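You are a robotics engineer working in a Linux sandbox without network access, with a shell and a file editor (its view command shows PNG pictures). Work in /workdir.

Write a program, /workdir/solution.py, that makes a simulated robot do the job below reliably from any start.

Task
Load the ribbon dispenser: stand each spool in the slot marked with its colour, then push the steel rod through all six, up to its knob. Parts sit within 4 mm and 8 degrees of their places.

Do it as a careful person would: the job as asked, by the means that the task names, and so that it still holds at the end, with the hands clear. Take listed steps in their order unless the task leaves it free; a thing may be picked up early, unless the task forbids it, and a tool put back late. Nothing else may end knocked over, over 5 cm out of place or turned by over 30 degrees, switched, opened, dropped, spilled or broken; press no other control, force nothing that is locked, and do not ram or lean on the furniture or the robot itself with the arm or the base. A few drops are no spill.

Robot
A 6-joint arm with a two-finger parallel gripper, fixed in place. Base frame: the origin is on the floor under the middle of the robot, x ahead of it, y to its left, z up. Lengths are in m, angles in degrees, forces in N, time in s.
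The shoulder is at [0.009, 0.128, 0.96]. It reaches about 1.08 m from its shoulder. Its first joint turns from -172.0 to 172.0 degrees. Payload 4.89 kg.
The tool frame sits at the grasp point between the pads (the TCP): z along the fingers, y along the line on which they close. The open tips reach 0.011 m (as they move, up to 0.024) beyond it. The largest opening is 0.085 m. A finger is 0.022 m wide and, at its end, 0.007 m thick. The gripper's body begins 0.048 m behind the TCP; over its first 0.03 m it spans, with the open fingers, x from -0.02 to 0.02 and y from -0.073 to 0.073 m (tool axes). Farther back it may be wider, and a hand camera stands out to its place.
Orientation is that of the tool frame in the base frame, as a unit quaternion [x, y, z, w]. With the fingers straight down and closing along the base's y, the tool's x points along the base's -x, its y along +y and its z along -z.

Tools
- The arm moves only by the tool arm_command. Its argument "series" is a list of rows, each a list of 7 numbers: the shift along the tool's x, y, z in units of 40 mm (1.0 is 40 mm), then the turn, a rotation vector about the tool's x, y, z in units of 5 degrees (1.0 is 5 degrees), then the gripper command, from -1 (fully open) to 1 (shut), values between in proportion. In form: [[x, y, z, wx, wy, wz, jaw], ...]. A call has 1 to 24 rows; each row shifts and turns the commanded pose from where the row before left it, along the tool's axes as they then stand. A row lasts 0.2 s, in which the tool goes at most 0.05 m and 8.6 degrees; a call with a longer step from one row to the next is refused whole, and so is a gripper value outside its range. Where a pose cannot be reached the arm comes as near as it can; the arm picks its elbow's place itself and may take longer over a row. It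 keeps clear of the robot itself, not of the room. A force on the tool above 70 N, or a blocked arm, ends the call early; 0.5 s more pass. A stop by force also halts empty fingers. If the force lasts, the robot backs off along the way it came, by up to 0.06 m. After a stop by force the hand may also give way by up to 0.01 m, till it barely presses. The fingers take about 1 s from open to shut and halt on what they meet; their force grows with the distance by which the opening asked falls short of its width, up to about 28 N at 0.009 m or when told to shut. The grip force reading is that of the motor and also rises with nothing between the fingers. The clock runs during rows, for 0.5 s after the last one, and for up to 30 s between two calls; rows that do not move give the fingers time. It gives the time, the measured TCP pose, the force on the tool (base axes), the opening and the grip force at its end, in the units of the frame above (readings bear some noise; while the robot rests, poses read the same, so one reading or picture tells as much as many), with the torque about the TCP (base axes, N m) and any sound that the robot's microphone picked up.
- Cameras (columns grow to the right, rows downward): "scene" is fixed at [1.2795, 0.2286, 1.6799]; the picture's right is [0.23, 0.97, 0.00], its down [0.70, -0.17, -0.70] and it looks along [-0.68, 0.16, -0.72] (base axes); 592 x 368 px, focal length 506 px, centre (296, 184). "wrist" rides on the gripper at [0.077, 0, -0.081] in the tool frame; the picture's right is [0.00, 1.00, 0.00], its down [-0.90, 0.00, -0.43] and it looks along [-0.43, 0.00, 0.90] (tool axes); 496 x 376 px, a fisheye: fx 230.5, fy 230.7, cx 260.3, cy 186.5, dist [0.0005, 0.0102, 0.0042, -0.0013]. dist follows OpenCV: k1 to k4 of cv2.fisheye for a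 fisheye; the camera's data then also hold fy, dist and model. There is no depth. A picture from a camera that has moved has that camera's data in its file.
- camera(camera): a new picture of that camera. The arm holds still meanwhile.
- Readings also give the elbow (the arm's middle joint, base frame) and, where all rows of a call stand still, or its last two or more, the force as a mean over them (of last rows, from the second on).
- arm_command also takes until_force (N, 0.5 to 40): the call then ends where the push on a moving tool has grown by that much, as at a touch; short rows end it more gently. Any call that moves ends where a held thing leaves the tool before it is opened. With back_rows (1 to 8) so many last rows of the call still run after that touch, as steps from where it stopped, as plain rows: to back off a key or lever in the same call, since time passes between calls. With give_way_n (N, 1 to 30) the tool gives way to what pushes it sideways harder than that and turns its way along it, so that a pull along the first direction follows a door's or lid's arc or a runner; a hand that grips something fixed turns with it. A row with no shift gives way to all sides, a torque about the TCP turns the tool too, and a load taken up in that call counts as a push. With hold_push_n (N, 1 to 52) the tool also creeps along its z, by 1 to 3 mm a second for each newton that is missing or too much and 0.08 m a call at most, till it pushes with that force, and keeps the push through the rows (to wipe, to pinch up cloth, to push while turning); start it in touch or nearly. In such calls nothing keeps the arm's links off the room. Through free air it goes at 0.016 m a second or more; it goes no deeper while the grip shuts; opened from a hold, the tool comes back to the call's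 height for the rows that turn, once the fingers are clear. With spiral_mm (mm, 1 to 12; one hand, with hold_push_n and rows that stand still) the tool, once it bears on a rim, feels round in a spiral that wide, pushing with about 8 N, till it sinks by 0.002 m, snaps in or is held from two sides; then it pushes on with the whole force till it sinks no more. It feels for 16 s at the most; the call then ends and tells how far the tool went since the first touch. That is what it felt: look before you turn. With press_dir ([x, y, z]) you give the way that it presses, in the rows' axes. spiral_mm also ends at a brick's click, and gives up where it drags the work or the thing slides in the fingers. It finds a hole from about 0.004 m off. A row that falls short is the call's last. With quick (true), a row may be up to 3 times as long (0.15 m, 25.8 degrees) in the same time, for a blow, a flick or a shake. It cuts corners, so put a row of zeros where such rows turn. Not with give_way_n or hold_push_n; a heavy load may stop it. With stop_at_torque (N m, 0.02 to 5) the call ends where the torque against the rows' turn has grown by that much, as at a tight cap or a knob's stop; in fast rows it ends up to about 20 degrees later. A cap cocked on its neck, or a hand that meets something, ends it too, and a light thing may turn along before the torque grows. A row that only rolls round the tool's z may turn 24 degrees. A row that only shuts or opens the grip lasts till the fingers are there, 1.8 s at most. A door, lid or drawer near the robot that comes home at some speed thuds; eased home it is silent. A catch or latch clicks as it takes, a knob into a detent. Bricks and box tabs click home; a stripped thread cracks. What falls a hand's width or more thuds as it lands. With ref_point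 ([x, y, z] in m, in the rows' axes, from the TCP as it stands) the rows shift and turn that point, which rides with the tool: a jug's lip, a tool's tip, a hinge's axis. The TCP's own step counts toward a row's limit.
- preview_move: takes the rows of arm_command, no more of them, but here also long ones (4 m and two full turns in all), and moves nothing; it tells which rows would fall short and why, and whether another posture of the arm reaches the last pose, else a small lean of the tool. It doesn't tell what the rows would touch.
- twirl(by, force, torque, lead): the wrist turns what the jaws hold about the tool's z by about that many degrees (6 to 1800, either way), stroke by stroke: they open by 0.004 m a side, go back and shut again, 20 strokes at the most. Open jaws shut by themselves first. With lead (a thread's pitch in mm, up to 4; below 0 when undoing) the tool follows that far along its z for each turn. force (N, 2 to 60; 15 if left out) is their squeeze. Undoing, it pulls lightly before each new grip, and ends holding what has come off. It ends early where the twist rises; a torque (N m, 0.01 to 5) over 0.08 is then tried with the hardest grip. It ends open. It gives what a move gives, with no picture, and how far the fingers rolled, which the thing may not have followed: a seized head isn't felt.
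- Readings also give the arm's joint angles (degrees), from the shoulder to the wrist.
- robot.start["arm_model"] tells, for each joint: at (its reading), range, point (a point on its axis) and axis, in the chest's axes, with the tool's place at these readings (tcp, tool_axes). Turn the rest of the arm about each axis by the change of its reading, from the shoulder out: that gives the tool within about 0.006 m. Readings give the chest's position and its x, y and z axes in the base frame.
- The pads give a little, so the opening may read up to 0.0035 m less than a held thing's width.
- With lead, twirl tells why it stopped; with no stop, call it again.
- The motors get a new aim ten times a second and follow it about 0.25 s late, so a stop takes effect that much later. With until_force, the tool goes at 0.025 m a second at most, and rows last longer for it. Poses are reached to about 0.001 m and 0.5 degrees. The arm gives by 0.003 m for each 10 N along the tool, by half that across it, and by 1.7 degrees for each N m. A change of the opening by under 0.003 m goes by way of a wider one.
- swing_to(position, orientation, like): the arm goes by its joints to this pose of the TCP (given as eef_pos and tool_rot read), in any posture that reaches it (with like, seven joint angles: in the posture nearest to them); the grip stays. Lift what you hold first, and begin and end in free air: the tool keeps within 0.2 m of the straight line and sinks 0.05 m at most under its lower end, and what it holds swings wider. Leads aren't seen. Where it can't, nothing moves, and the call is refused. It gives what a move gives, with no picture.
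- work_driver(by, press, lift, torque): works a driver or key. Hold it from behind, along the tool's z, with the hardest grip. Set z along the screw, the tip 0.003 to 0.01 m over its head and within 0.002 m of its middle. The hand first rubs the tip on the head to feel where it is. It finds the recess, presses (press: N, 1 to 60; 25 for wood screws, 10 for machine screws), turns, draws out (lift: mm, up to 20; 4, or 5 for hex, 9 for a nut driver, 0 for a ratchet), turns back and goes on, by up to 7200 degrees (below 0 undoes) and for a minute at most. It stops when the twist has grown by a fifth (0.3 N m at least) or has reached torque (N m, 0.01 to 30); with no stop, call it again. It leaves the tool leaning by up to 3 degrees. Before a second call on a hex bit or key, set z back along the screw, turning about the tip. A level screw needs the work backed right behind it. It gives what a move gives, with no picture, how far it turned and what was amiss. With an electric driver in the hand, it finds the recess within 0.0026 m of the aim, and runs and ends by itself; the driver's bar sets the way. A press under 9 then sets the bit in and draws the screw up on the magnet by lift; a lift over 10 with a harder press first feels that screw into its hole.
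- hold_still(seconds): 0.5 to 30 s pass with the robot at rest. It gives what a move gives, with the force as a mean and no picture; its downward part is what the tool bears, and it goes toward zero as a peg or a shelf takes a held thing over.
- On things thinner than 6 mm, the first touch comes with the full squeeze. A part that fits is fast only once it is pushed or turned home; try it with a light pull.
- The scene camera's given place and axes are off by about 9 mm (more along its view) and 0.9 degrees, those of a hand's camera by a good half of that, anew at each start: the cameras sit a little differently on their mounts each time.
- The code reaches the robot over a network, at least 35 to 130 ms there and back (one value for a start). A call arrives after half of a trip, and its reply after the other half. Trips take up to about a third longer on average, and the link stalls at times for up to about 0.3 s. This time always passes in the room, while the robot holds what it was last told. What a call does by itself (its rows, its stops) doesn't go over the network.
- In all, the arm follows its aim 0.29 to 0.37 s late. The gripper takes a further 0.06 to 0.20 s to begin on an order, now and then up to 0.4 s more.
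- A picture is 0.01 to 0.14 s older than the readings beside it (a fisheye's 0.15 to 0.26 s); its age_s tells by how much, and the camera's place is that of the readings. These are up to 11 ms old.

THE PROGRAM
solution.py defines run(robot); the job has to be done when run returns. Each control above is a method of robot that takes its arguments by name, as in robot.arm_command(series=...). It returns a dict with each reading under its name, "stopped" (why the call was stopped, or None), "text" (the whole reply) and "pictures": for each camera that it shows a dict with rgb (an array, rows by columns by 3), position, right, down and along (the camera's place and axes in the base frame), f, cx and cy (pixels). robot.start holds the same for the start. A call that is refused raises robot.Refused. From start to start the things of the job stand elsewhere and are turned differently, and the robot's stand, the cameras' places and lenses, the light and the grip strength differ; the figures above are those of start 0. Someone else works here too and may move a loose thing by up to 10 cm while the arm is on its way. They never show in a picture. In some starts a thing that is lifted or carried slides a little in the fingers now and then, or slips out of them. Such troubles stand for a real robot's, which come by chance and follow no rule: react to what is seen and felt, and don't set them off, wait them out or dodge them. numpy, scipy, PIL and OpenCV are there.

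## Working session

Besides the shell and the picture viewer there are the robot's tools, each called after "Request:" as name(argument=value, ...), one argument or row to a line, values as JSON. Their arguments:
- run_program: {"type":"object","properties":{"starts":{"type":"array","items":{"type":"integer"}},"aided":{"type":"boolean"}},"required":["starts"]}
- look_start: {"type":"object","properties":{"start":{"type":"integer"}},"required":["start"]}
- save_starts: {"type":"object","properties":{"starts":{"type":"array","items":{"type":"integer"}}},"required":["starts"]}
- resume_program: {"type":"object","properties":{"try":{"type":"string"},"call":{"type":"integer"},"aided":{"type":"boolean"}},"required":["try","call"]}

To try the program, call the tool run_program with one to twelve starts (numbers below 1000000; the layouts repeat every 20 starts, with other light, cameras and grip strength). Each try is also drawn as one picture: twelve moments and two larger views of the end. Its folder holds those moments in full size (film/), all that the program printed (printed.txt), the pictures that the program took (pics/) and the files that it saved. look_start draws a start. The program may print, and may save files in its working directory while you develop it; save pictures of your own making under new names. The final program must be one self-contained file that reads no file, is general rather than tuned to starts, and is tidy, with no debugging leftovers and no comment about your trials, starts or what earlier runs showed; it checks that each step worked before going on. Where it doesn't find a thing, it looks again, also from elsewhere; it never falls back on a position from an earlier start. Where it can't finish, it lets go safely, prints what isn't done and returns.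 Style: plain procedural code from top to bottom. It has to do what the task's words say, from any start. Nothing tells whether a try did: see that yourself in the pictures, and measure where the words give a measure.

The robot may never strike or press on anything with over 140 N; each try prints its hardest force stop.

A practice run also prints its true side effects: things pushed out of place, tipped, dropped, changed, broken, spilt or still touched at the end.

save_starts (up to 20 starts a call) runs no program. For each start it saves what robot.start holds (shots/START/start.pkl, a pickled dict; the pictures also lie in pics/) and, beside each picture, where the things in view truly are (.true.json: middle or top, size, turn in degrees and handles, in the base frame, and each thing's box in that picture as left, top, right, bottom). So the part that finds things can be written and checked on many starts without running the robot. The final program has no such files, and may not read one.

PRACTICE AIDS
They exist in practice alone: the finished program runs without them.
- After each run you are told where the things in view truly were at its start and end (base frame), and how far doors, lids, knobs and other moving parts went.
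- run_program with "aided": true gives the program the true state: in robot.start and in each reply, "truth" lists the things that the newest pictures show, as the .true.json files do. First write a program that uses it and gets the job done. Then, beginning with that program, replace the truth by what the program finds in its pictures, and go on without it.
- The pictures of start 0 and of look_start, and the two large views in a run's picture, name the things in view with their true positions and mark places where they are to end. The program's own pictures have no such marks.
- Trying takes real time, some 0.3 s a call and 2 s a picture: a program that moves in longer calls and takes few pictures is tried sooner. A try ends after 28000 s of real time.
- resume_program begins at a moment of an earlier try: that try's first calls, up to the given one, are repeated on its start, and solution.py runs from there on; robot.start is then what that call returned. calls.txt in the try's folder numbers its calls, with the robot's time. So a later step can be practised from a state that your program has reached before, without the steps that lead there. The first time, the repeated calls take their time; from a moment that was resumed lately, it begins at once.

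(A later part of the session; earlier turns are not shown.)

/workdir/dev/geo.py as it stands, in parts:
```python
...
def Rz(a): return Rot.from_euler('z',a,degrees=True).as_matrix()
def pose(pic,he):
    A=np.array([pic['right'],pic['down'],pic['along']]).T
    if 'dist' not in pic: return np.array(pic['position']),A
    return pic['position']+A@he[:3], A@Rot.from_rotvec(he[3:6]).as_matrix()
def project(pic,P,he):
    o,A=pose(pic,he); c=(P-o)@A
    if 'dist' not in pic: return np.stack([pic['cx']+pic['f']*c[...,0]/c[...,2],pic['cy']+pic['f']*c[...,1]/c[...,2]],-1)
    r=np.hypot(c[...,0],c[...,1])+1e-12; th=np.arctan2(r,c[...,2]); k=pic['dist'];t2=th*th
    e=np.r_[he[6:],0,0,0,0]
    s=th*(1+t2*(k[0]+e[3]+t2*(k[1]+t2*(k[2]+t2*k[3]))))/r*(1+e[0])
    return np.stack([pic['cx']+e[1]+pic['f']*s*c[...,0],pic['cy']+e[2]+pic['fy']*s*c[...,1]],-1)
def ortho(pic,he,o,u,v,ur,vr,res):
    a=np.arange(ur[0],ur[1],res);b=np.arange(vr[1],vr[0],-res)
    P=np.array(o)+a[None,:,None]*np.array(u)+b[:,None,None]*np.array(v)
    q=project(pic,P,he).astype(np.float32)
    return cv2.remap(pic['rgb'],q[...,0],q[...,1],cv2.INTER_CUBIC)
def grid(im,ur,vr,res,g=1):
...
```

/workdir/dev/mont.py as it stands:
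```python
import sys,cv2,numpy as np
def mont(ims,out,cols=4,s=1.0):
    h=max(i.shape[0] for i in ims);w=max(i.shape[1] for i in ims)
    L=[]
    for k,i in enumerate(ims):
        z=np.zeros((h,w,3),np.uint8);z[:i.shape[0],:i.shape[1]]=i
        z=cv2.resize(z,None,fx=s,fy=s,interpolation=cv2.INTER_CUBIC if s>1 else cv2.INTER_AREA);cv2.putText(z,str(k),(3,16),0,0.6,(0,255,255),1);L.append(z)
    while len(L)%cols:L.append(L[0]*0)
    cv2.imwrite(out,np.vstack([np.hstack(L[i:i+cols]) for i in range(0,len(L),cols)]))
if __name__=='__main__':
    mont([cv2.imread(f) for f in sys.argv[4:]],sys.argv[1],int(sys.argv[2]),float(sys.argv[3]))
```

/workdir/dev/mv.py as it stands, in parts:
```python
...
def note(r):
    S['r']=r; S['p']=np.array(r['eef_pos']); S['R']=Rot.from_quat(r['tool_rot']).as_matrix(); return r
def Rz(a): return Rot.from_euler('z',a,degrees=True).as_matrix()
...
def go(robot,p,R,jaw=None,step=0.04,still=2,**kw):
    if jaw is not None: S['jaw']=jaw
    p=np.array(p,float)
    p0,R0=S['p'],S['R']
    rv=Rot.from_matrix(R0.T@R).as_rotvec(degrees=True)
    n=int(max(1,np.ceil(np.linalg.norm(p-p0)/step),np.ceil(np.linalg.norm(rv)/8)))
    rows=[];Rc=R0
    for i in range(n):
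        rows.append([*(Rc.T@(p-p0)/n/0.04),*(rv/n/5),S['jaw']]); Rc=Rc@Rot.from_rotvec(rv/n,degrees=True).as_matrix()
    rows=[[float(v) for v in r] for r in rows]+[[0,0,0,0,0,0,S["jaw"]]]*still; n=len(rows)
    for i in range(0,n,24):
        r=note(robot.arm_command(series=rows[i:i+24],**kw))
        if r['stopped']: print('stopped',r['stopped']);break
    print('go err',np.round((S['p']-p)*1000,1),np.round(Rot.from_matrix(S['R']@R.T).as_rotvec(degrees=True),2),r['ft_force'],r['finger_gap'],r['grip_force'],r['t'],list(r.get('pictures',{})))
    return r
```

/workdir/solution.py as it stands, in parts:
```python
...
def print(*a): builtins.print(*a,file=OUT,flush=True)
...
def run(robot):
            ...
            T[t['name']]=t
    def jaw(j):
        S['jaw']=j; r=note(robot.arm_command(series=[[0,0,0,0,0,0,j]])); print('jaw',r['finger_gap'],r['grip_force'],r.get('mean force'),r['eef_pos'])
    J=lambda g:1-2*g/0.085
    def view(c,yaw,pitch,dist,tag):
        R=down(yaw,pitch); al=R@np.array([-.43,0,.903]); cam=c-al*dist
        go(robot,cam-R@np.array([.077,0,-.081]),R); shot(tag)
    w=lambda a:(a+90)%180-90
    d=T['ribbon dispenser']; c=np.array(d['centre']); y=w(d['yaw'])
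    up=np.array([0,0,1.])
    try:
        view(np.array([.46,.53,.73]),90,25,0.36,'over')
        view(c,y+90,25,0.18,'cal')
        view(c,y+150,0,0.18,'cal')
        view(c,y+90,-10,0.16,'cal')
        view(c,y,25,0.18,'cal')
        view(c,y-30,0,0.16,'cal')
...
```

View /tmp/v.png

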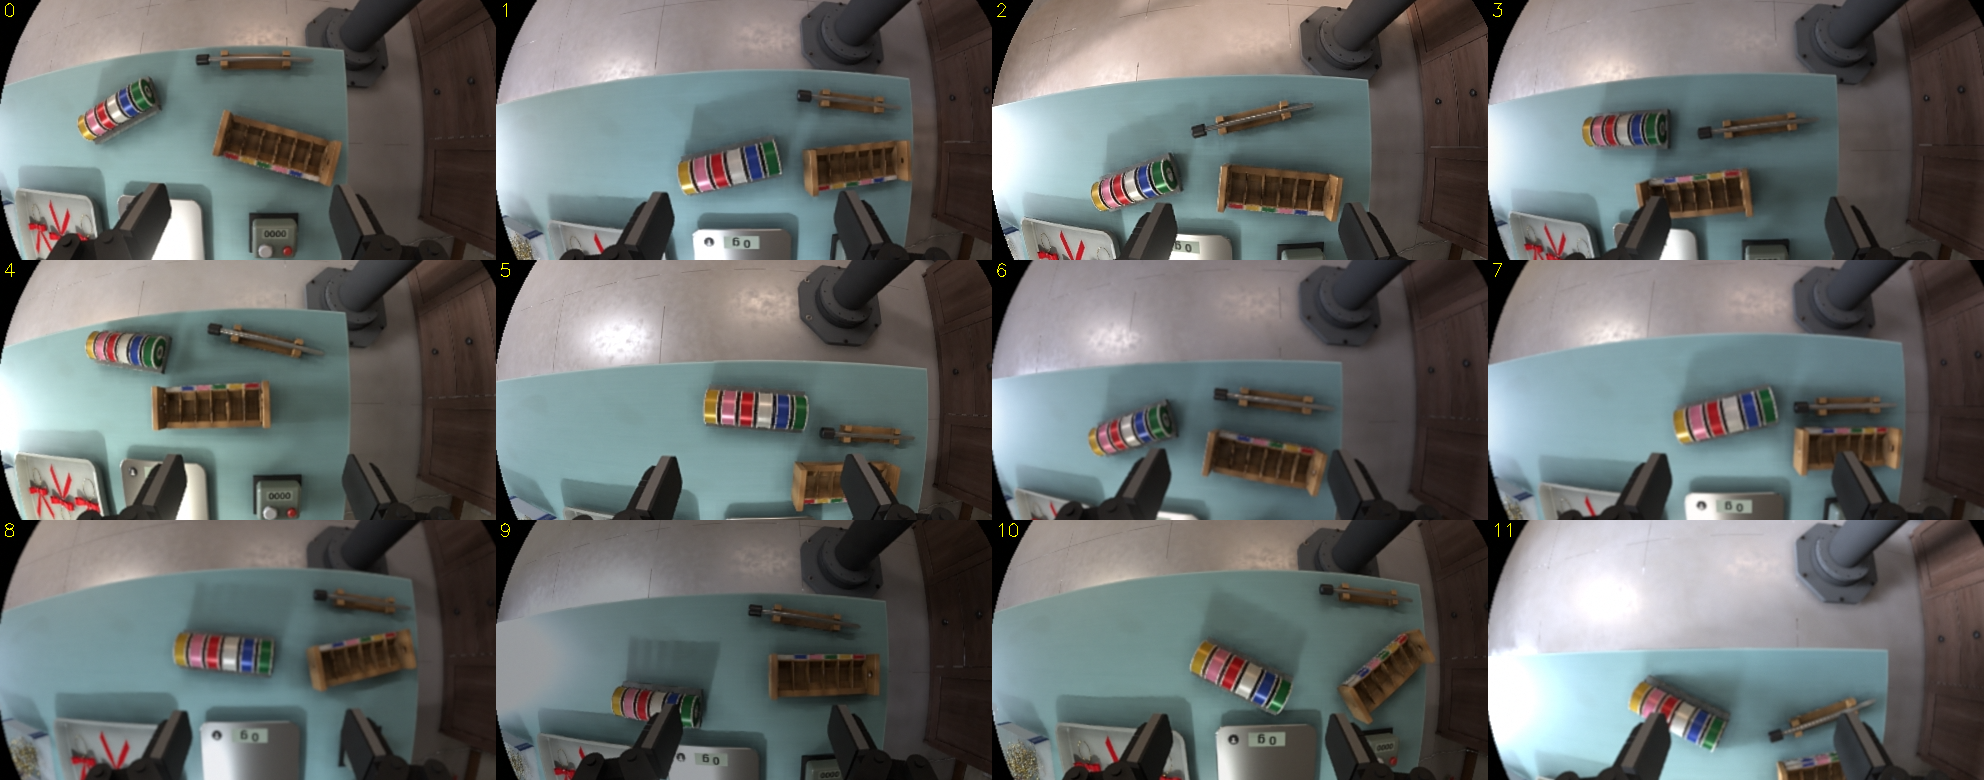

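```bash
cd /workdir; cat > dev/fitgeo.py <<'E'
import sys; sys.path.insert(0,'dev')
from geo import *
from mont import mont
np.set_printoptions(precision=2,suppress=True,linewidth=220)
c,s_=np.cos(np.radians(25.5)),np.sin(np.radians(25.5))
A0=np.array([[0,1,0],[-c,0,-s_],[-s_,0,c]]).T
def load(s,mode):
    log=pickle.load(open(f'runs/005_start{s}/log.pkl','rb'));out=[]
    for a,b,t in log:
        if 'wrist' not in b['pictures']:continue
        p=dict(b['pictures']['wrist']);A=np.array([p['right'],p['down'],p['along']]).T
        if mode>=1: p['position']=a['eef_pos']+A@A0.T@[.077,0,-.0815]
        if mode==2:
            R=Rot.from_quat(a['tool_rot']).as_matrix();p['right'],p['down'],p['along']=(R@A0).T;p['position']=a['eef_pos']+R@[.077,0,-.0815]
        p['tag']=t;p['T']={x['name']:x for x in b['truth']};p['r']=a;out.append(p)
    return out
def edges(g):
    xo,xi,w,h,pitch,lw,ly0,ly1,zt,yi=g
    E=[]
    for s in(-1,1):
        for x in(xo,xi): E.append(([s*x,-w,h],[s*x,w,h],10))
        for y in(-w,w): E.append(([s*xi,y,h],[s*xo,y,h],3))
    for k in range(5):
        x=(k-2.5)*pitch
        for y in(ly0,ly1):E.append(([x-lw,y,zt],[x+lw,y,zt],3))
        for d in(-lw,lw):E.append(([x+d,ly0,zt],[x+d,ly1,zt],2))
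    E.append(([-.07,w,zt],[.07,w,zt],10));E.append(([-.07,yi,zt],[.07,yi,zt],10))
    P=[];D=[]
    for a,b,n in E:
        a=np.array(a);b=np.array(b)
        P.append(a+(b-a)*np.linspace(.3,.7,n)[:,None]);D.append(np.tile((b-a)/np.linalg.norm(b-a),(n,1)))
    return np.vstack(P),np.vstack(D)
def world(x):
    P,D=edges(x[14:]);R=Rz(x[13]);return P@R.T+x[10:13],D@R.T
def calib(pics,intr):
    d=pics[1]['T']['ribbon dispenser']
    x=np.r_[np.zeros(10),d['centre'][:2],.705,d['yaw'],.0897,.0813,.034,.056,.026,.011,-.0325,-.0265,.025,.024]
    e=1 if intr else 1e-4
    sig=np.r_[[.005]*3,[.01]*3,.01*e,3*e,3*e,.01*e,1,1,1,100,.001,.01,.001,.00001,[.002]*6]
    x0=x.copy()
    for rng in(7,5,3,2,2,2):
        obs=[]
        for pic in pics[1:7]:
            P,D=world(x);q=project(pic,P,x[:10]);t=project(pic,P+D*1e-4,x[:10])-q;t/=np.linalg.norm(t,axis=1)[:,None];n=t[:,::-1]*[1,-1]
            s=np.arange(-rng-.5,rng+.6,.125);m=(q[:,None]+s[None,:,None]*n[:,None]).astype(np.float32)
            im=cv2.GaussianBlur(pic['rgb'].astype(np.float32),(0,0),.7)
            pr=cv2.remap(im,m[...,0],m[...,1],cv2.INTER_CUBIC);gr=np.linalg.norm(pr[:,8:]-pr[:,:-8],axis=2);k=gr.argmax(1)
            ok=(gr.max(1)>5)&(k>0)&(k<gr.shape[1]-1)
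            if rng>3: ok[52:]=False
            obs.append((pic,q+s[4:-4][k][:,None]*n,n,ok))
        sg=sig.copy()
        if rng>2: sg[14:]*=1e-4; sg[6:10]*=1e-4
        def f(z):
            x=x0+z*sg;P,D=world(x)
            return np.concatenate([((project(p,P,x[:10])-q)*n).sum(1)[ok] for p,q,n,ok in obs]+[z*.3])
        r=least_squares(f,(x-x0)/sg,loss='cauchy',f_scale=rng/5,x_scale='jac',max_nfev=15);x=x0+r.x*sg
    return x,np.median(abs(r.fun))
if __name__=='__main__':
  for s in(0,2,6,8):
    for mode,intr in((0,0),(1,0),(2,0),(0,1)):
        pics=load(s,mode);x,m=calib(pics,intr);d=pics[1]['T']['ribbon dispenser']
        print(s,mode,intr,round(m,3),x[:3]*1000,np.degrees(x[3:6]),x[6:10]*[100,1,1,100],(x[10:13]-d['centre'])*1000+[0,0,28],round(x[13]-d['yaw'],2),x[14:]*1000)
E
python dev/fitgeo.py
```

```text
0 0 0 0.284 [ 3.53  2.2  -9.64] [ 1.31 -0.42  1.13] [-0. -0.  0. -0.] [-2.19 -3.   -1.64] -1.02 [ 92.63  83.56  35.77  56.    26.8   11.57 -35.97 -27.56  22.33  24.6 ]
0 1 0 0.184 [5.7  4.99 3.59] [ 0.89 -0.02 -0.17] [ 0.  0. -0. -0.] [-0.06  0.26 -0.34] 0.22 [ 88.7   80.28  33.64  56.    25.97  11.26 -33.08 -26.83  26.27  23.39]
0 2 0 0.187 [5.97 4.99 3.31] [ 0.91 -0.11 -0.16] [ 0.  0. -0. -0.] [-0.12  0.25 -0.45] 0.26 [ 88.93  80.48  33.73  56.    26.04  11.27 -33.14 -26.87  26.34  23.43]
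0 0 1 0.314 [ 3.34  0.87 -5.52] [ 1.   -0.24  1.32] [-0.4   0.58 -0.23 -2.15] [-2.11 -2.91 -2.05] -1.21 [ 91.62  82.5   35.27  56.    26.66  11.34 -35.39 -27.04  22.58  24.26]
2 0 0 0.308 [-7.41 -7.72  5.4 ] [-1.37  2.62 -3.53] [-0. -0.  0. -0.] [-0.57  3.31 -1.85] 3.61 [ 87.43  79.31  33.92  56.    26.48  10.61 -29.91 -26.78  26.35  23.43]
2 1 0 0.291 [-3.52 -6.58  4.11] [-1.2   1.11 -1.35] [-0. -0. -0.  0.] [-0.33  2.78 -0.76] 0.99 [ 87.54  79.37  33.98  56.    25.81  10.26 -30.99 -24.96  25.51  23.29]
2 2 0 0.287 [-3.39 -7.08  4.34] [-1.34  1.06 -1.55] [-0.  0. -0.  0.] [-0.32  2.65 -1.05] 1.26 [ 87.59  79.46  33.94  56.    26.66  10.49 -31.24 -24.92  25.67  23.27]
2 0 1 0.327 [-2.78 -4.64  8.11] [-1.3   3.09 -0.36] [-3.36  8.34  2.63  5.57] [0.15 3.38 1.81] 0.03 [ 85.31  77.69  33.24  56.    26.44  10.27 -31.59 -25.89  23.44  22.63]
6 0 0 0.27 [1.99 0.86 2.03] [ 0.11  0.   -0.28] [-0. -0. -0. -0.] [-0.73 -0.97  0.01] -0.16 [ 88.93  80.51  33.72  56.    25.86  11.08 -33.15 -27.3   25.92  23.35]
6 1 0 0.252 [1.49 1.36 1.43] [ 0.26  0.16 -0.46] [ 0. -0.  0. -0.] [-0.36  0.08 -0.06] 0.04 [ 89.37  80.91  33.87  56.    25.98  11.1  -33.19 -27.35  25.79  23.53]
6 2 0 0.261 [1.35 1.43 0.97] [ 0.28  0.22 -0.45] [ 0. -0.  0. -0.] [-0.56  0.1   0.24] 0.06 [ 89.47  80.99  33.91  56.    26.03  11.11 -33.28 -27.39  25.61  23.6 ]
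6 0 1 0.264 [1.28 0.4  3.19] [ 0.43 -0.47 -0.41] [-0.3  -2.79 -1.81 -0.8 ] [-0.73 -0.97 -0.11] -0.01 [ 88.92  80.48  33.69  56.    25.77  11.02 -33.04 -27.24  26.05  23.26]
8 0 0 0.308 [ 0.34  6.44 -0.45] [ 1.08 -0.08 -0.31] [ 0. -0.  0. -0.] [-0.5   2.73  3.09] 0.65 [ 89.22  81.13  33.42  56.    25.43  10.4  -32.35 -25.69  24.67  23.04]
8 1 0 0.291 [ 1.89  2.28 -2.5 ] [ 0.01 -0.35 -1.32] [ 0.  0. -0. -0.] [-1.43  1.37  2.79] 1.65 [ 90.29  82.25  34.75  56.    25.44  10.8  -30.67 -25.26  25.08  24.29]
8 2 0 0.29 [ 1.55  1.88 -1.88] [-0.07 -0.26 -1.24] [ 0.  0. -0. -0.] [-1.22  1.18  2.39] 1.65 [ 90.14  82.22  34.65  56.    25.32  10.79 -30.55 -25.17  25.5   24.25]
8 0 1 0.272 [-4.37 12.53 -3.48] [-4.58  0.53 -0.12] [ 2.72 -2.64 31.63  5.09] [-0.03  2.69  1.11] 0.64 [ 87.53  79.91  32.56  56.    24.75  10.68 -32.48 -26.13  26.26  22.29]
```

```bash
cd /workdir; cat > /tmp/c.py <<'E'
import sys; sys.path.insert(0,'dev')
from fitgeo import *
L=[];H=[]
for s in (2,8,9,11):
    P=load(s,1)
    pp=[p for p in P if p['tag']=='prepick'];pl=[p for p in P if p['tag']=='preplace']
    L.append(np.hstack([P[4]['rgb'][40:320,200:320],pp[1]['rgb'][0:280,200:320],pp[2]['rgb'][20:300,200:320],pl[0]['rgb'][30:310,190:330],pl[5]['rgb'][30:310,190:330],[p for p in P if p['tag']=='rodfront'][0]['rgb'][:280,220:300],[p for p in P if p['tag']=='rod'][0]['rgb'][:280,220:300]])[...,::-1])
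mont(L,'/tmp/v.png',2,1.25)
P=load(6,1);x,m=calib(P,0);he=x[:10]
pl=[p for p in P if p['tag']=='preplace'];L=[]
for p in pl[3:]:
    R=Rot.from_quat(p['r']['tool_rot']).as_matrix();ur=vr=(-.035,.035)
    L.append(grid(ortho(p,he,p['r']['eef_pos']+R@[.01,0,.011],R[:,1],R[:,2],ur,vr,.00015),ur,vr,.00015,.6))
p=[p for p in P if p['tag']=='rod'][0];t=p['T']['steel rod'];R=Rz(t['yaw']+90);ur=(-.105,.105);vr=(-.02,.02)
b=grid(ortho(p,he,t['centre'],R[:,0],R[:,1],ur,vr,.00015),ur,vr,.00015,.6)
cv2.imwrite('/tmp/v2.png',np.vstack([np.hstack(L)[:,:1400],b[:,:1400]]))
E
python /tmp/c.py
```

```text
(no output)
```

View /tmp/v.png

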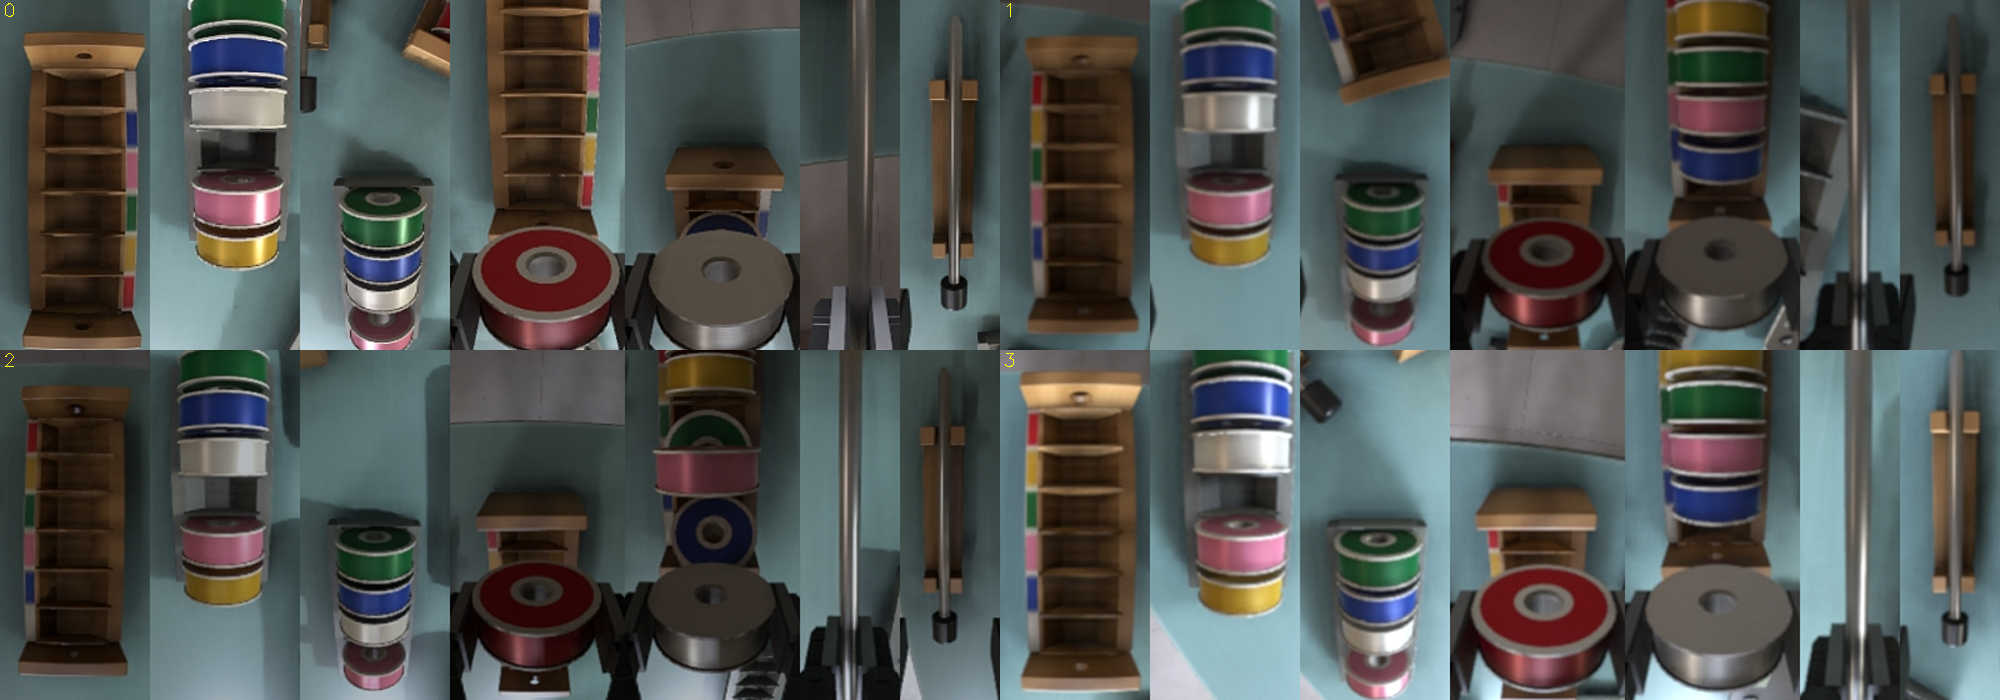

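View /tmp/v2.png

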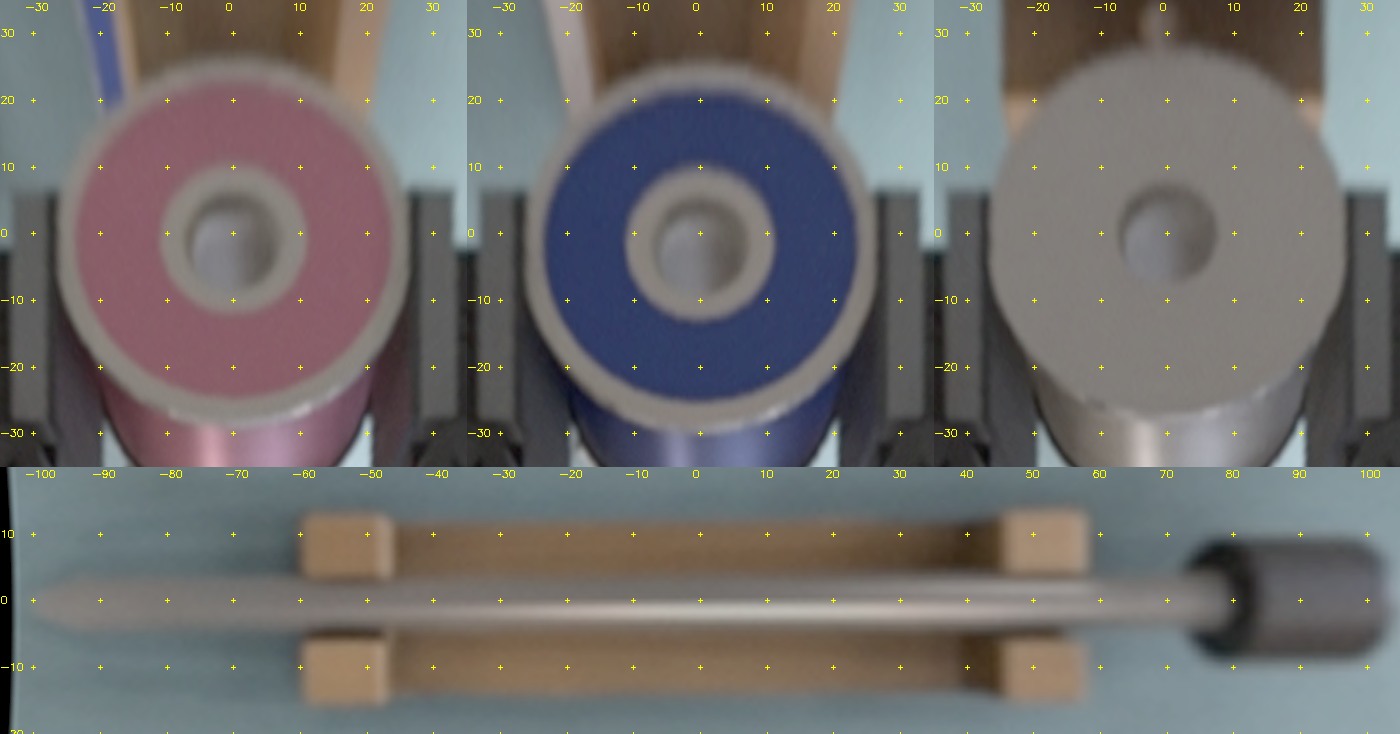

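```bash
cd /workdir; mkdir -p src; cat > src/1_head.py <<'E'
"""Load the ribbon dispenser: six spools into their marked slots, then the rod through them.

Things are located by fitting simple solid models to the wrist camera's pictures.
A pose is (origin, axes); the x axis of each thing runs along the rod's direction.
"""
import cv2
import numpy as np
from scipy.optimize import least_squares, linear_sum_assignment
from scipy.spatial.transform import Rotation

UP = np.array([0.0, 0.0, 1.0])
COLOURS = ("red", "gold", "green", "pink", "blue", "white")

# Hue, tolerance of the hue, least and greatest saturation.
TINTS = {
    "red": (356, 16, 0.55, 2.0), "gold": (45, 9, 0.45, 2.0), "green": (138, 26, 0.38, 2.0),
    "pink": (338, 20, 0.20, 0.58), "blue": (226, 20, 0.40, 2.0), "wood": (26, 12, 0.28, 2.0),
    "table": (182, 30, 0.07, 0.45),
}

# Sizes of the things, in m.
SLOT_PITCH = 0.026
PLATE_X = 0.0895
AXIS_HEIGHT = 0.041
SPOOL_RADIUS = 0.027
SPOOL_HALF_WIDTH = 0.010
HOLDER_AXIS_HEIGHT = 0.031
ROD_HALF_LENGTH = 0.099
KNOB_X = 0.081
ROD_BALANCE_X = 0.031
REST_AXIS_HEIGHT = 0.020

# The wrist camera's nominal mount in the tool frame.
CAMERA_PLACE = np.array([0.077, 0.0, -0.0815])
CAMERA_AXES = np.array([[0, 1, 0], [-0.9026, 0, -0.4305], [-0.4305, 0, 0.9026]]).T

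state = {}


class Unfinished(Exception):
    """The job cannot be carried on."""


# ---------------------------------------------------------------- geometry

def turn(axis, degrees):
    return Rotation.from_euler(axis, degrees, degrees=True).as_matrix()


def unit(v):
    return v / (np.linalg.norm(v, axis=-1, keepdims=True) + 1e-12)


def ramp(value, low, high):
    return np.clip((value - low) / (high - low), 0, 1)


def wrap(degrees, middle, period):
    return (degrees - middle + period / 2) % period - period / 2 + middle


def heading(pose):
    return np.degrees(np.arctan2(pose[1][1, 0], pose[1][0, 0]))


def slope(pose):
    return np.degrees(np.arcsin(np.clip(pose[1][2, 0], -1, 1)))


def point(pose, x, y, z):
    return pose[0] + pose[1] @ np.array([x, y, z], float)


def compose(outer, inner):
    return outer[0] + outer[1] @ inner[0], outer[1] @ inner[1]


def relative(outer, pose):
    return outer[1].T @ (pose[0] - outer[0]), outer[1].T @ pose[1]


def nudged(pose, change):
    """The pose shifted (m) and turned (degrees) along its own axes."""
    return compose(pose, (change[:3], Rotation.from_rotvec(change[3:6], degrees=True).as_matrix()))


# ---------------------------------------------------------------- solid models

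def box(tint, centre, half):
    return {"round": False, "tint": tint, "pose": (np.array(centre, float), np.eye(3)), "half": np.array(half)}


def cylinder(tint, x, half_length, radius):
    return {**box(tint, (x, 0, 0), (half_length, radius, radius)), "round": True}


def placed(solids, pose, tint=None):
    return [{**s, "pose": compose(pose, s["pose"]), "tint": tint or s["tint"]} for s in solids]


def slot_x(slot):
    return (slot - 2.5) * SLOT_PITCH


def dispenser_model(labels=()):
    """Origin on the table; the labels lie on the -y side, the entry hole at the +x end."""
    solids = [box("wood", (side * (PLATE_X - 0.0043), 0, 0.028), (0.0043, 0.034, 0.028)) for side in (-1, 1)]
    solids.append(box("wood", (0, 0, 0.013), (0.081, 0.034, 0.013)))
    solids.append(box("white" if labels else "label", (0, -0.0304, 0.0131), (0.078, 0.0038, 0.013)))
    for slot, colour in enumerate(labels):
        if colour != "white":
            solids.append(box(colour, (slot_x(slot), -0.0302, 0.0261), (0.0111, 0.003, 0.0001)))
            solids.append(box(colour, (slot_x(slot), -0.0342, 0.0165), (0.0111, 0.0001, 0.006)))
    return solids


def spool_model(colour):
    solids = [cylinder("white", side * 0.0093, 0.0007, SPOOL_RADIUS) for side in (-1, 1)]
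    solids += [cylinder(colour, 0, 0.0086, 0.0255), cylinder(colour, 0, 0.01005, 0.0237)]
    return solids + [cylinder("white", 0, 0.0101, 0.0112), cylinder("bore", 0, 0.01015, 0.007)]


def spool_hull(margin=0.0):
    return [cylinder("hidden", 0, SPOOL_HALF_WIDTH + margin, SPOOL_RADIUS + margin / 2)]


def rod_model():
    return [cylinder("steel", -0.0065, 0.0875, 0.004), cylinder("steel", -0.096, 0.003, 0.0022),
            cylinder("black", 0.090, 0.009, 0.0098)]


def tip_reach(gap):
    """How far the finger tips stand beyond the TCP at this opening."""
    return np.interp(gap, (0, 0.02, 0.04, 0.054, 0.07, 0.085), (0.024, 0.0235, 0.0215, 0.0185, 0.0155, 0.011))


def hand_model(gap):
    tip = tip_reach(gap)
    solids = [box("hidden", (0, 0, -0.063), (0.02, 0.073, 0.015))]
    for side in (-1, 1):
        solids.append(box("hidden", (0, side * (gap / 2 + 0.004), tip - 0.019), (0.012, 0.005, 0.02)))
        solids.append(box("hidden", (0, side * (gap / 2 + 0.015), tip - 0.055), (0.018, 0.022, 0.02)))
    return solids


def cast(origin, rays, solids):
    """For each ray, the distance to the first solid and that solid's tint."""
    nearest = np.full(len(rays), np.inf)
    index = np.full(len(rays), len(solids))
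    for i, solid in enumerate(solids):
        centre, axes = solid["pose"]
        o, d, half = (origin - centre) @ axes, rays @ axes + 1e-12, solid["half"]
        a, b = (-half - o) / d, (half - o) / d
        enter, leave = np.minimum(a, b).max(1), np.maximum(a, b).min(1)
        if solid["round"]:
            square = d[:, 1] ** 2 + d[:, 2] ** 2
            middle = -(d[:, 1:] @ o[1:]) / square
            span = np.sqrt(np.maximum(middle ** 2 - (o[1:] @ o[1:] - half[1] ** 2) / square, 0))
            enter, leave = np.maximum(enter, middle - span), np.minimum(leave, middle + span)
        hit = (enter < leave) & (enter > 0) & (enter < nearest)
        nearest[hit], index[hit] = enter[hit], i
    return nearest, np.array([s["tint"] for s in solids] + ["table"])[index]


def outline(solid, eye, spacing):
    """Points and tangents along a solid's edges and its contour as seen from the eye."""
    centre, axes = solid["pose"]
    half = solid["half"]
    points, tangents, lines = [], [], []
    if solid["round"]:
        angle = np.linspace(0, 2 * np.pi, max(8, int(2 * np.pi * half[1] / spacing)), endpoint=False)
        for side in (-1, 1):
            points.append(np.c_[np.full_like(angle, side), np.cos(angle), np.sin(angle)] * half)
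            tangents.append(np.c_[0 * angle, -np.sin(angle), np.cos(angle)])
            o = (eye - centre) @ axes
            graze = np.arctan2(o[2], o[1]) + side * np.arccos(min(1, half[1] / (np.hypot(o[1], o[2]) + 1e-9)))
            lines.append((0, np.array([0, np.cos(graze), np.sin(graze)])))
    else:
        lines = [(k, np.roll([0, a, b], k)) for k in range(3) for a in (-1, 1) for b in (-1, 1) if half[k] > 0.001]
    for k, middle in lines:
        count = max(2, int(2 * half[k] / spacing))
        along = (np.arange(count) + 0.5) / count * 2 - 1
        points.append((middle + along[:, None] * np.eye(3)[k]) * half)
        tangents.append(np.tile(np.eye(3)[k], (count, 1)))
    return centre + np.vstack(points) @ axes.T, np.vstack(tangents) @ axes.T


E
cat > src/2_vision.py <<'E'
# ---------------------------------------------------------------- pictures

def tint_maps(rgb):
    """For each tint, how well each pixel matches it, from 0 to 1."""
    hue, saturation, value = cv2.split(cv2.cvtColor((rgb + 3) / 258, cv2.COLOR_RGB2HSV))
    maps = {}
    for name, (middle, width, least, most) in TINTS.items():
        maps[name] = (ramp(np.abs(wrap(hue - middle, 0, 360)), 1.25 * width, 0.75 * width)
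                      * ramp(saturation, 0.75 * least, 1.25 * least) * ramp(saturation, most + 0.08, most - 0.08))
    weight = cv2.blur(maps["table"], (121, 121)) + 0.01
    overall = (value * maps["table"]).sum() / (maps["table"].sum() + 1)
    shade = value * weight / (cv2.blur(value * maps["table"], (121, 121)) + 0.01 * overall + 1e-6)
    grey = ramp(saturation, 0.28, 0.16) * (1 - maps["table"])
    maps["black"] = ramp(shade, 0.55, 0.3) * ramp(saturation, 0.45, 0.3)
    maps["white"] = grey * ramp(shade, 0.45, 1.0)
    maps["steel"] = grey * ramp(shade, 0.2, 0.4)
    maps["table"] = maps["table"] * ramp(shade, 0.2, 0.4)
    maps["label"] = np.minimum(sum(maps[colour] for colour in COLOURS), 1)
    maps["bore"] = 0 * grey
    return {name: image.astype(np.float32) for name, image in maps.items()}


def make_view(picture, reading):
    axes = np.array([picture["right"], picture["down"], picture["along"]]).T @ CAMERA_AXES.T
    rgb = cv2.GaussianBlur(picture["rgb"].astype(np.float32), (0, 0), 0.7)
    return {"rgb": rgb, "maps": tint_maps(rgb), "gap": reading["finger_gap"],
            "tool": (np.array(reading["eef_pos"]), Rotation.from_matrix(axes).as_matrix()),
            "focal": np.array([picture["f"], picture["fy"]]),
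            "centre": np.array([picture["cx"], picture["cy"]]), "dist": np.array(picture["dist"])}


def camera_pose(view, mount=None):
    return compose(view["tool"], nudged((CAMERA_PLACE, CAMERA_AXES), state["mount"] if mount is None else mount))


def project(view, points, mount=None):
    eye, axes = camera_pose(view, mount)
    local = (points - eye) @ axes
    radius = np.hypot(local[..., 0], local[..., 1]) + 1e-12
    angle = np.minimum(np.arctan2(radius, local[..., 2]), 1.6)
    bent = angle * np.polyval([*view["dist"][::-1], 1], angle ** 2)
    return view["centre"] + view["focal"] * local[..., :2] * (bent / radius)[..., None]


def in_frame(view, pixels):
    size = np.array(view["rgb"].shape[1::-1])
    inside = ((pixels > 2) & (pixels < size - 3)).all(-1)
    return inside & (np.linalg.norm((pixels - view["centre"]) / view["focal"], axis=-1) < 1.08)


def sample(image, pixels):
    """The image's values at a two-dimensional array of pixels."""
    return cv2.remap(image, pixels.astype(np.float32), None, cv2.INTER_LINEAR)


def visible(view, points, others=()):
    eye = camera_pose(view)[0]
    depth, _ = cast(eye, unit(points - eye), placed(hand_model(view["gap"]), view["tool"]) + list(others))
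    return in_frame(view, project(view, points)) & (depth > np.linalg.norm(points - eye, axis=1) - 0.001)


def borders(view, solids, others, offsets, spacing=4):
    """Where the view should show one tint next to another, so many pixels to either side of an edge.

    Gives the points on the edges, the steps to one side, and the tints on that side and the other.
    """
    eye = camera_pose(view)[0]
    pixel = np.linalg.norm(solids[0]["pose"][0] - eye) / view["focal"][0]
    points, tangents = map(np.vstack, zip(*[outline(s, eye, spacing * pixel) for s in solids]))
    keep = visible(view, points, solids + list(others))
    points, tangents = points[keep], tangents[keep]
    step = unit(np.cross(tangents, points - eye)) * np.linalg.norm(points - eye, axis=1)[:, None] / view["focal"][0]
    points, step = np.tile(points, (len(offsets), 1)), np.vstack([step * offset for offset in offsets])
    scene = solids + list(others) + placed(hand_model(view["gap"]), view["tool"])
    left, right = (cast(eye, unit(points + side * step - eye), scene)[1] for side in (1, -1))
    keep = (left != right) & (left != "hidden") & (right != "hidden")
    keep &= in_frame(view, project(view, points + step)) & in_frame(view, project(view, points - step))
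    return points[keep], step[keep], left[keep], right[keep]


def contrast(view, at_left, at_right, left, right):
    """How well pairs of pixels (one row for each border) show the expected tints, up to 1."""
    a, b = sample(view["rgb"], at_left), sample(view["rgb"], at_right)
    result = 0.25 * ramp(np.abs(a - b).sum(-1) / ((a + b).sum(-1) + 40), 0.01, 0.12)
    for tint in set(left) | set(right):
        sign = (left == tint).astype(float) - (right == tint)
        rows = sign != 0
        image = view["maps"][tint]
        result[rows] += 0.375 * sign[rows, None] * (sample(image, at_left[rows]) - sample(image, at_right[rows]))
    return result


def rate(views, model, pose, others=(), changes=np.zeros((1, 6)), offsets=(1.5, 3)):
    """How well the model fits the views after each of these changes of its pose."""
    turns = Rotation.from_rotvec(changes[:, 3:], degrees=True).as_matrix()
    turns = pose[1] @ turns @ pose[1].T
    shifts = pose[0] + changes[:, :3] @ pose[1].T
    total, count = np.zeros(len(changes)), 10
    for view in views:
        found = borders(view, placed(model, pose), others, offsets)
        points, step, left, right = (part[::1 + len(found[0]) // 400] for part in found)
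        if len(points):
            sides = [project(view, np.tensordot(points + side * step - pose[0], turns, (1, 2)) + shifts)
                     for side in (1, -1)]
            total += contrast(view, *sides, left, right).sum(0)
            count += len(points)
    return total / count


def search(views, model, pose, spread, others=()):
    """The best fitting pose within about this spread (m and degrees along the pose's axes), and its rating."""
    random = np.random.default_rng(0)
    for scale, count, offsets in ((1, 600, (3, 7)), (0.5, 300, (2, 5)), (0.25, 200, (1.5, 3)), (0.12, 200, (1.5, 3))):
        changes = random.uniform(-1, 1, (count, 6)) * spread * scale
        changes[0] = 0
        ratings = rate(views, model, pose, others, changes, offsets)
        pose = nudged(pose, changes[ratings.argmax()])
    return pose, ratings.max()


def match_edges(view, solids, others, reach):
    """Pairs the model's edges with edges in the picture: points, their pixels, and the edges' normals."""
    points, step, left, right = borders(view, solids, others, (0.4,), spacing=3)
    if not len(points):
        return np.zeros((0, 3)), np.zeros((0, 2)), np.zeros((0, 2))
    pixels = project(view, points)
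    normals = unit(project(view, points + step) - pixels)
    across = np.arange(-reach, reach + 0.01, 0.125)
    line, n = pixels[:, None] + across[:, None] * normals[:, None], normals[:, None]
    rise = sum(sample(view["rgb"], line + k * n) - sample(view["rgb"], line - k * n) for k in (0.3, 0.6, 0.9))
    rise = np.linalg.norm(rise, axis=-1)
    merit = rise * contrast(view, line + 1.2 * n, line - 1.2 * n, left, right)
    merit[:, 1:-1] *= (rise[:, 1:-1] >= rise[:, :-2]) & (rise[:, 1:-1] >= rise[:, 2:])
    merit[:, [0, -1]] = 0
    keep = merit.max(1) > 1
    return points[keep], line[np.arange(len(line)), merit.argmax(1)][keep], normals[keep]


def refine(views, model, pose, spread, others=(), reaches=(3, 2, 2)):
    """The pose that lays the model's edges on those in the views; spread says how far it may be off."""
    spread, amount = np.array(spread), np.zeros(6)
    for reach in reaches:
        current = nudged(pose, amount * spread)
        matches = [match_edges(view, placed(model, current), others, reach) for view in views]

        def errors(x):
            origin, axes = nudged(pose, x * spread)
            return np.concatenate([0.4 * x] + [
                ((project(view, (points - current[0]) @ current[1] @ axes.T + origin) - pixels) * normals).sum(1)
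                for view, (points, pixels, normals) in zip(views, matches)])

        amount = least_squares(errors, amount, loss="cauchy", f_scale=reach / 4, max_nfev=25).x
    return nudged(pose, amount * spread)


def fit_mount(views, model, poses):
    """Fits the camera's mount and one pose of the model to views that each have a pose of their own."""
    spread = np.array([0.02, 0.02, 0.02, 0, 0, 10, 0.008, 0.008, 0.008, 1, 1, 1])
    pose, amount = poses[0], np.r_[np.zeros(6), state["mount"] / spread[6:]]
    for reach in (3, 3, 2, 2):
        matches = [match_edges(view, placed(model, own), (), reach) for view, own in zip(views, poses)]

        def errors(x):
            origin, axes = nudged(pose, x[:6] * spread[:6])
            return np.concatenate([0.4 * x] + [
                ((project(view, (points - own[0]) @ own[1] @ axes.T + origin, x[6:] * spread[6:]) - pixels)
                 * normals).sum(1) for view, own, (points, pixels, normals) in zip(views, poses, matches)])

        fit = least_squares(errors, amount, loss="soft_l1" if reach > 2 else "cauchy", f_scale=0.5, max_nfev=40)
        amount = fit.x
        state["mount"] = amount[6:] * spread[6:]
        poses = [nudged(pose, amount[:6] * spread[:6])] * len(views)
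    return poses[0], np.median(np.abs(fit.fun))


def read_labels(views, dispenser):
    """The slots' colours in order, and how clearly the faintest coloured label shows."""
    votes = np.zeros((6, len(COLOURS)))
    for slot in range(6):
        points = np.array([point(dispenser, slot_x(slot) + x, y, 0.026)
                           for x in np.linspace(-0.007, 0.007, 5) for y in (-0.031, -0.029)])
        count = 1
        for view in views:
            seen = visible(view, points)
            count += seen.sum()
            votes[slot] += [sample(view["maps"][c], project(view, points)[None])[0] @ seen for c in COLOURS]
        votes[slot] /= count
    order = linear_sum_assignment(-votes)[1]
    return [COLOURS[i] for i in order], min(votes[slot, i] for slot, i in enumerate(order) if COLOURS[i] != "white")


E
cat > dev/lib.py <<'E'
import sys,pickle,glob,time; sys.path.insert(0,'/workdir/dev')
from mont import mont
for _f in sorted(glob.glob('/workdir/src/*.py')): exec(compile(open(_f).read(),_f,'exec'))
np.set_printoptions(precision=2,suppress=True,linewidth=220)
state['mount']=np.zeros(6);state['table']=.705
def load(d):
    out=[]
    for a,b,t in pickle.load(open(d+'/log.pkl','rb')):
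        if 'wrist' not in b['pictures']:continue
        v=make_view(b['pictures']['wrist'],a);v['tag']=t;v['T']={x['name']:x for x in b.get('truth',[])};v['r']=a;out.append(v)
    return out
def draw(v,solids,others=(),s=2,crop=None):
    im=cv2.resize((255*(v['rgb']/255)**.75).astype(np.uint8)[...,::-1],None,fx=s,fy=s,interpolation=cv2.INTER_CUBIC)
    if solids:
        P=borders(v,solids,others,(.4,),3)[0]
        for q in project(v,P): cv2.circle(im,tuple(np.round((q+.5)*s-.5).astype(int)),0 if s<2 else 1,(255,0,255),-1)
    if crop: im=im[int(crop[1]*s):int(crop[3]*s),int(crop[0]*s):int(crop[2]*s)]
    return im
def true_disp(v):
    d=v['T']['ribbon dispenser'];return np.array(d['centre'])-UP*.028,turn('z',d['yaw'])
E
cat > /tmp/c.py <<'E'
exec(open('/workdir/dev/lib.py').read())
res={}
for s in range(12):
    t0=time.time();V=load(f'runs/005_start{s}');state['mount']=np.zeros(6)
    tp=true_disp(V[1]);views=V[1:7];poses=[];sc=[]
    p,r=search(views[:1],dispenser_model(),nudged(tp,np.array([.005,-.005,0,0,0,3])),[.015,.015,.008,0,0,6])
    p=refine(views[:1],dispenser_model(),p,[.01,.01,.01,0,0,5])
    labels,c=read_labels(views[:1],p)
    c2=read_labels(views[:1],nudged(p,np.array([0,0,0,0,0,180])))[1]
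    m=dispenser_model(labels)
    for v in views:
        q,r=search([v],m,p,[.018,.018,.008,0,0,3]);q=refine([v],m,q,[.01,.01,.01,1,1,3]);poses.append(q);sc.append(r)
    q,e=fit_mount(views,m,[ (poses[0][0],turn('z',heading(poses[0])))]+poses[1:])
    rel=relative(tp,q)
    print(s,''.join(l[:2] for l in labels),round(c,2),round(c2,2),np.array(sc),round(e,2),state['mount']*[1e3,1e3,1e3,1,1,1],rel[0]*1000,round(heading(rel),2),round(time.time()-t0,1))
    res[s]=(state['mount'],q)
    if s==8: mont([draw(v,placed(m,q),crop=(80,30,440,330)) for v in views],'/tmp/v.png',3,.9)
pickle.dump(res,open('/tmp/cal.pkl','wb'))
E
OMP_NUM_THREADS=1 python /tmp/c.py
```

```text
0 regogrpiblwh 0.89 0.0 [0.76 0.77 0.71 0.76 0.68 0.72] 0.37 [ 6.62  4.88  1.91  0.8  -0.24 -0.17] [ 0.08 -0.45  0.03] 0.26 5.6
1 regogrpiblwh 0.86 0.0 [0.83 0.81 0.74 0.81 0.76 0.8 ] 0.37 [ 1.5  -0.89  4.82 -0.4   0.19  0.36] [-0.41  0.03 -0.02] -0.22 6.8
2 regogrpiblwh 0.86 0.0 [0.86 0.79 0.75 0.82 0.76 0.82] 0.37 [-4.11 -4.29  5.96  0.5   0.28 -0.66] [ 0.25 -0.21  0.52] 0.33 5.9
3 regogrpiblwh 0.91 0.0 [0.83 0.66 0.68 0.84 0.81 0.82] 0.38 [ 0.94 -4.9   0.47 -0.45 -0.08  0.29] [ 0.32  0.13 -0.35] 0.29 5.9
4 regogrpiblwh 0.91 0.0 [0.79 0.77 0.63 0.78 0.78 0.79] 0.38 [-3.72 -1.7   0.31  0.3   0.59 -0.24] [-0.47  0.5  -0.03] 0.09 5.9
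5 regogrpiblwh 0.86 0.0 [0.84 0.84 0.73 0.82 0.78 0.81] 0.37 [-4.44 -2.15  3.56  0.05  0.93  0.44] [0.3  0.23 0.44] -0.42 4.5
6 regogrpiblwh 0.89 0.0 [0.8  0.76 0.68 0.78 0.8  0.77] 0.4 [ 1.31  1.11  1.73  0.17  0.16 -0.18] [-0.12 -0.09 -0.24] -0.16 4.5
7 regogrpiblwh 0.89 0.0 [0.8  0.78 0.68 0.79 0.74 0.78] 0.4 [-3.09 -0.31  3.86  0.32  0.48  0.32] [-0.38 -0.1   0.14] -0.15 6.1
8 regogrpiblwh 0.86 0.0 [0.77 0.72 0.65 0.77 0.7  0.73] 0.48 [-2.5  -0.96 -5.15 -0.   -0.39  0.57] [-0.24  0.28  0.18] -0.22 5.9
9 regogrpiblwh 0.85 0.0 [0.78 0.7  0.65 0.77 0.72 0.74] 0.38 [ 0.44  1.38 -9.    0.09  0.14  0.04] [-0.57 -0.34 -0.39] -0.22 5.4
10 regogrpiblwh 0.91 0.0 [0.72 0.65 0.7  0.67 0.68 0.72] 0.38 [ 2.83 -1.19 -1.69  0.71 -0.19  0.43] [-0.16  0.12 -0.26] -0.08 5.6
11 regogrpiblwh 0.91 0.0 [0.79 0.76 0.66 0.76 0.77 0.79] 0.39 [-2.87 -1.4   6.66 -0.63  0.21 -0.09] [ 0.02 -0.01 -0.02] 0.47 6.4
```

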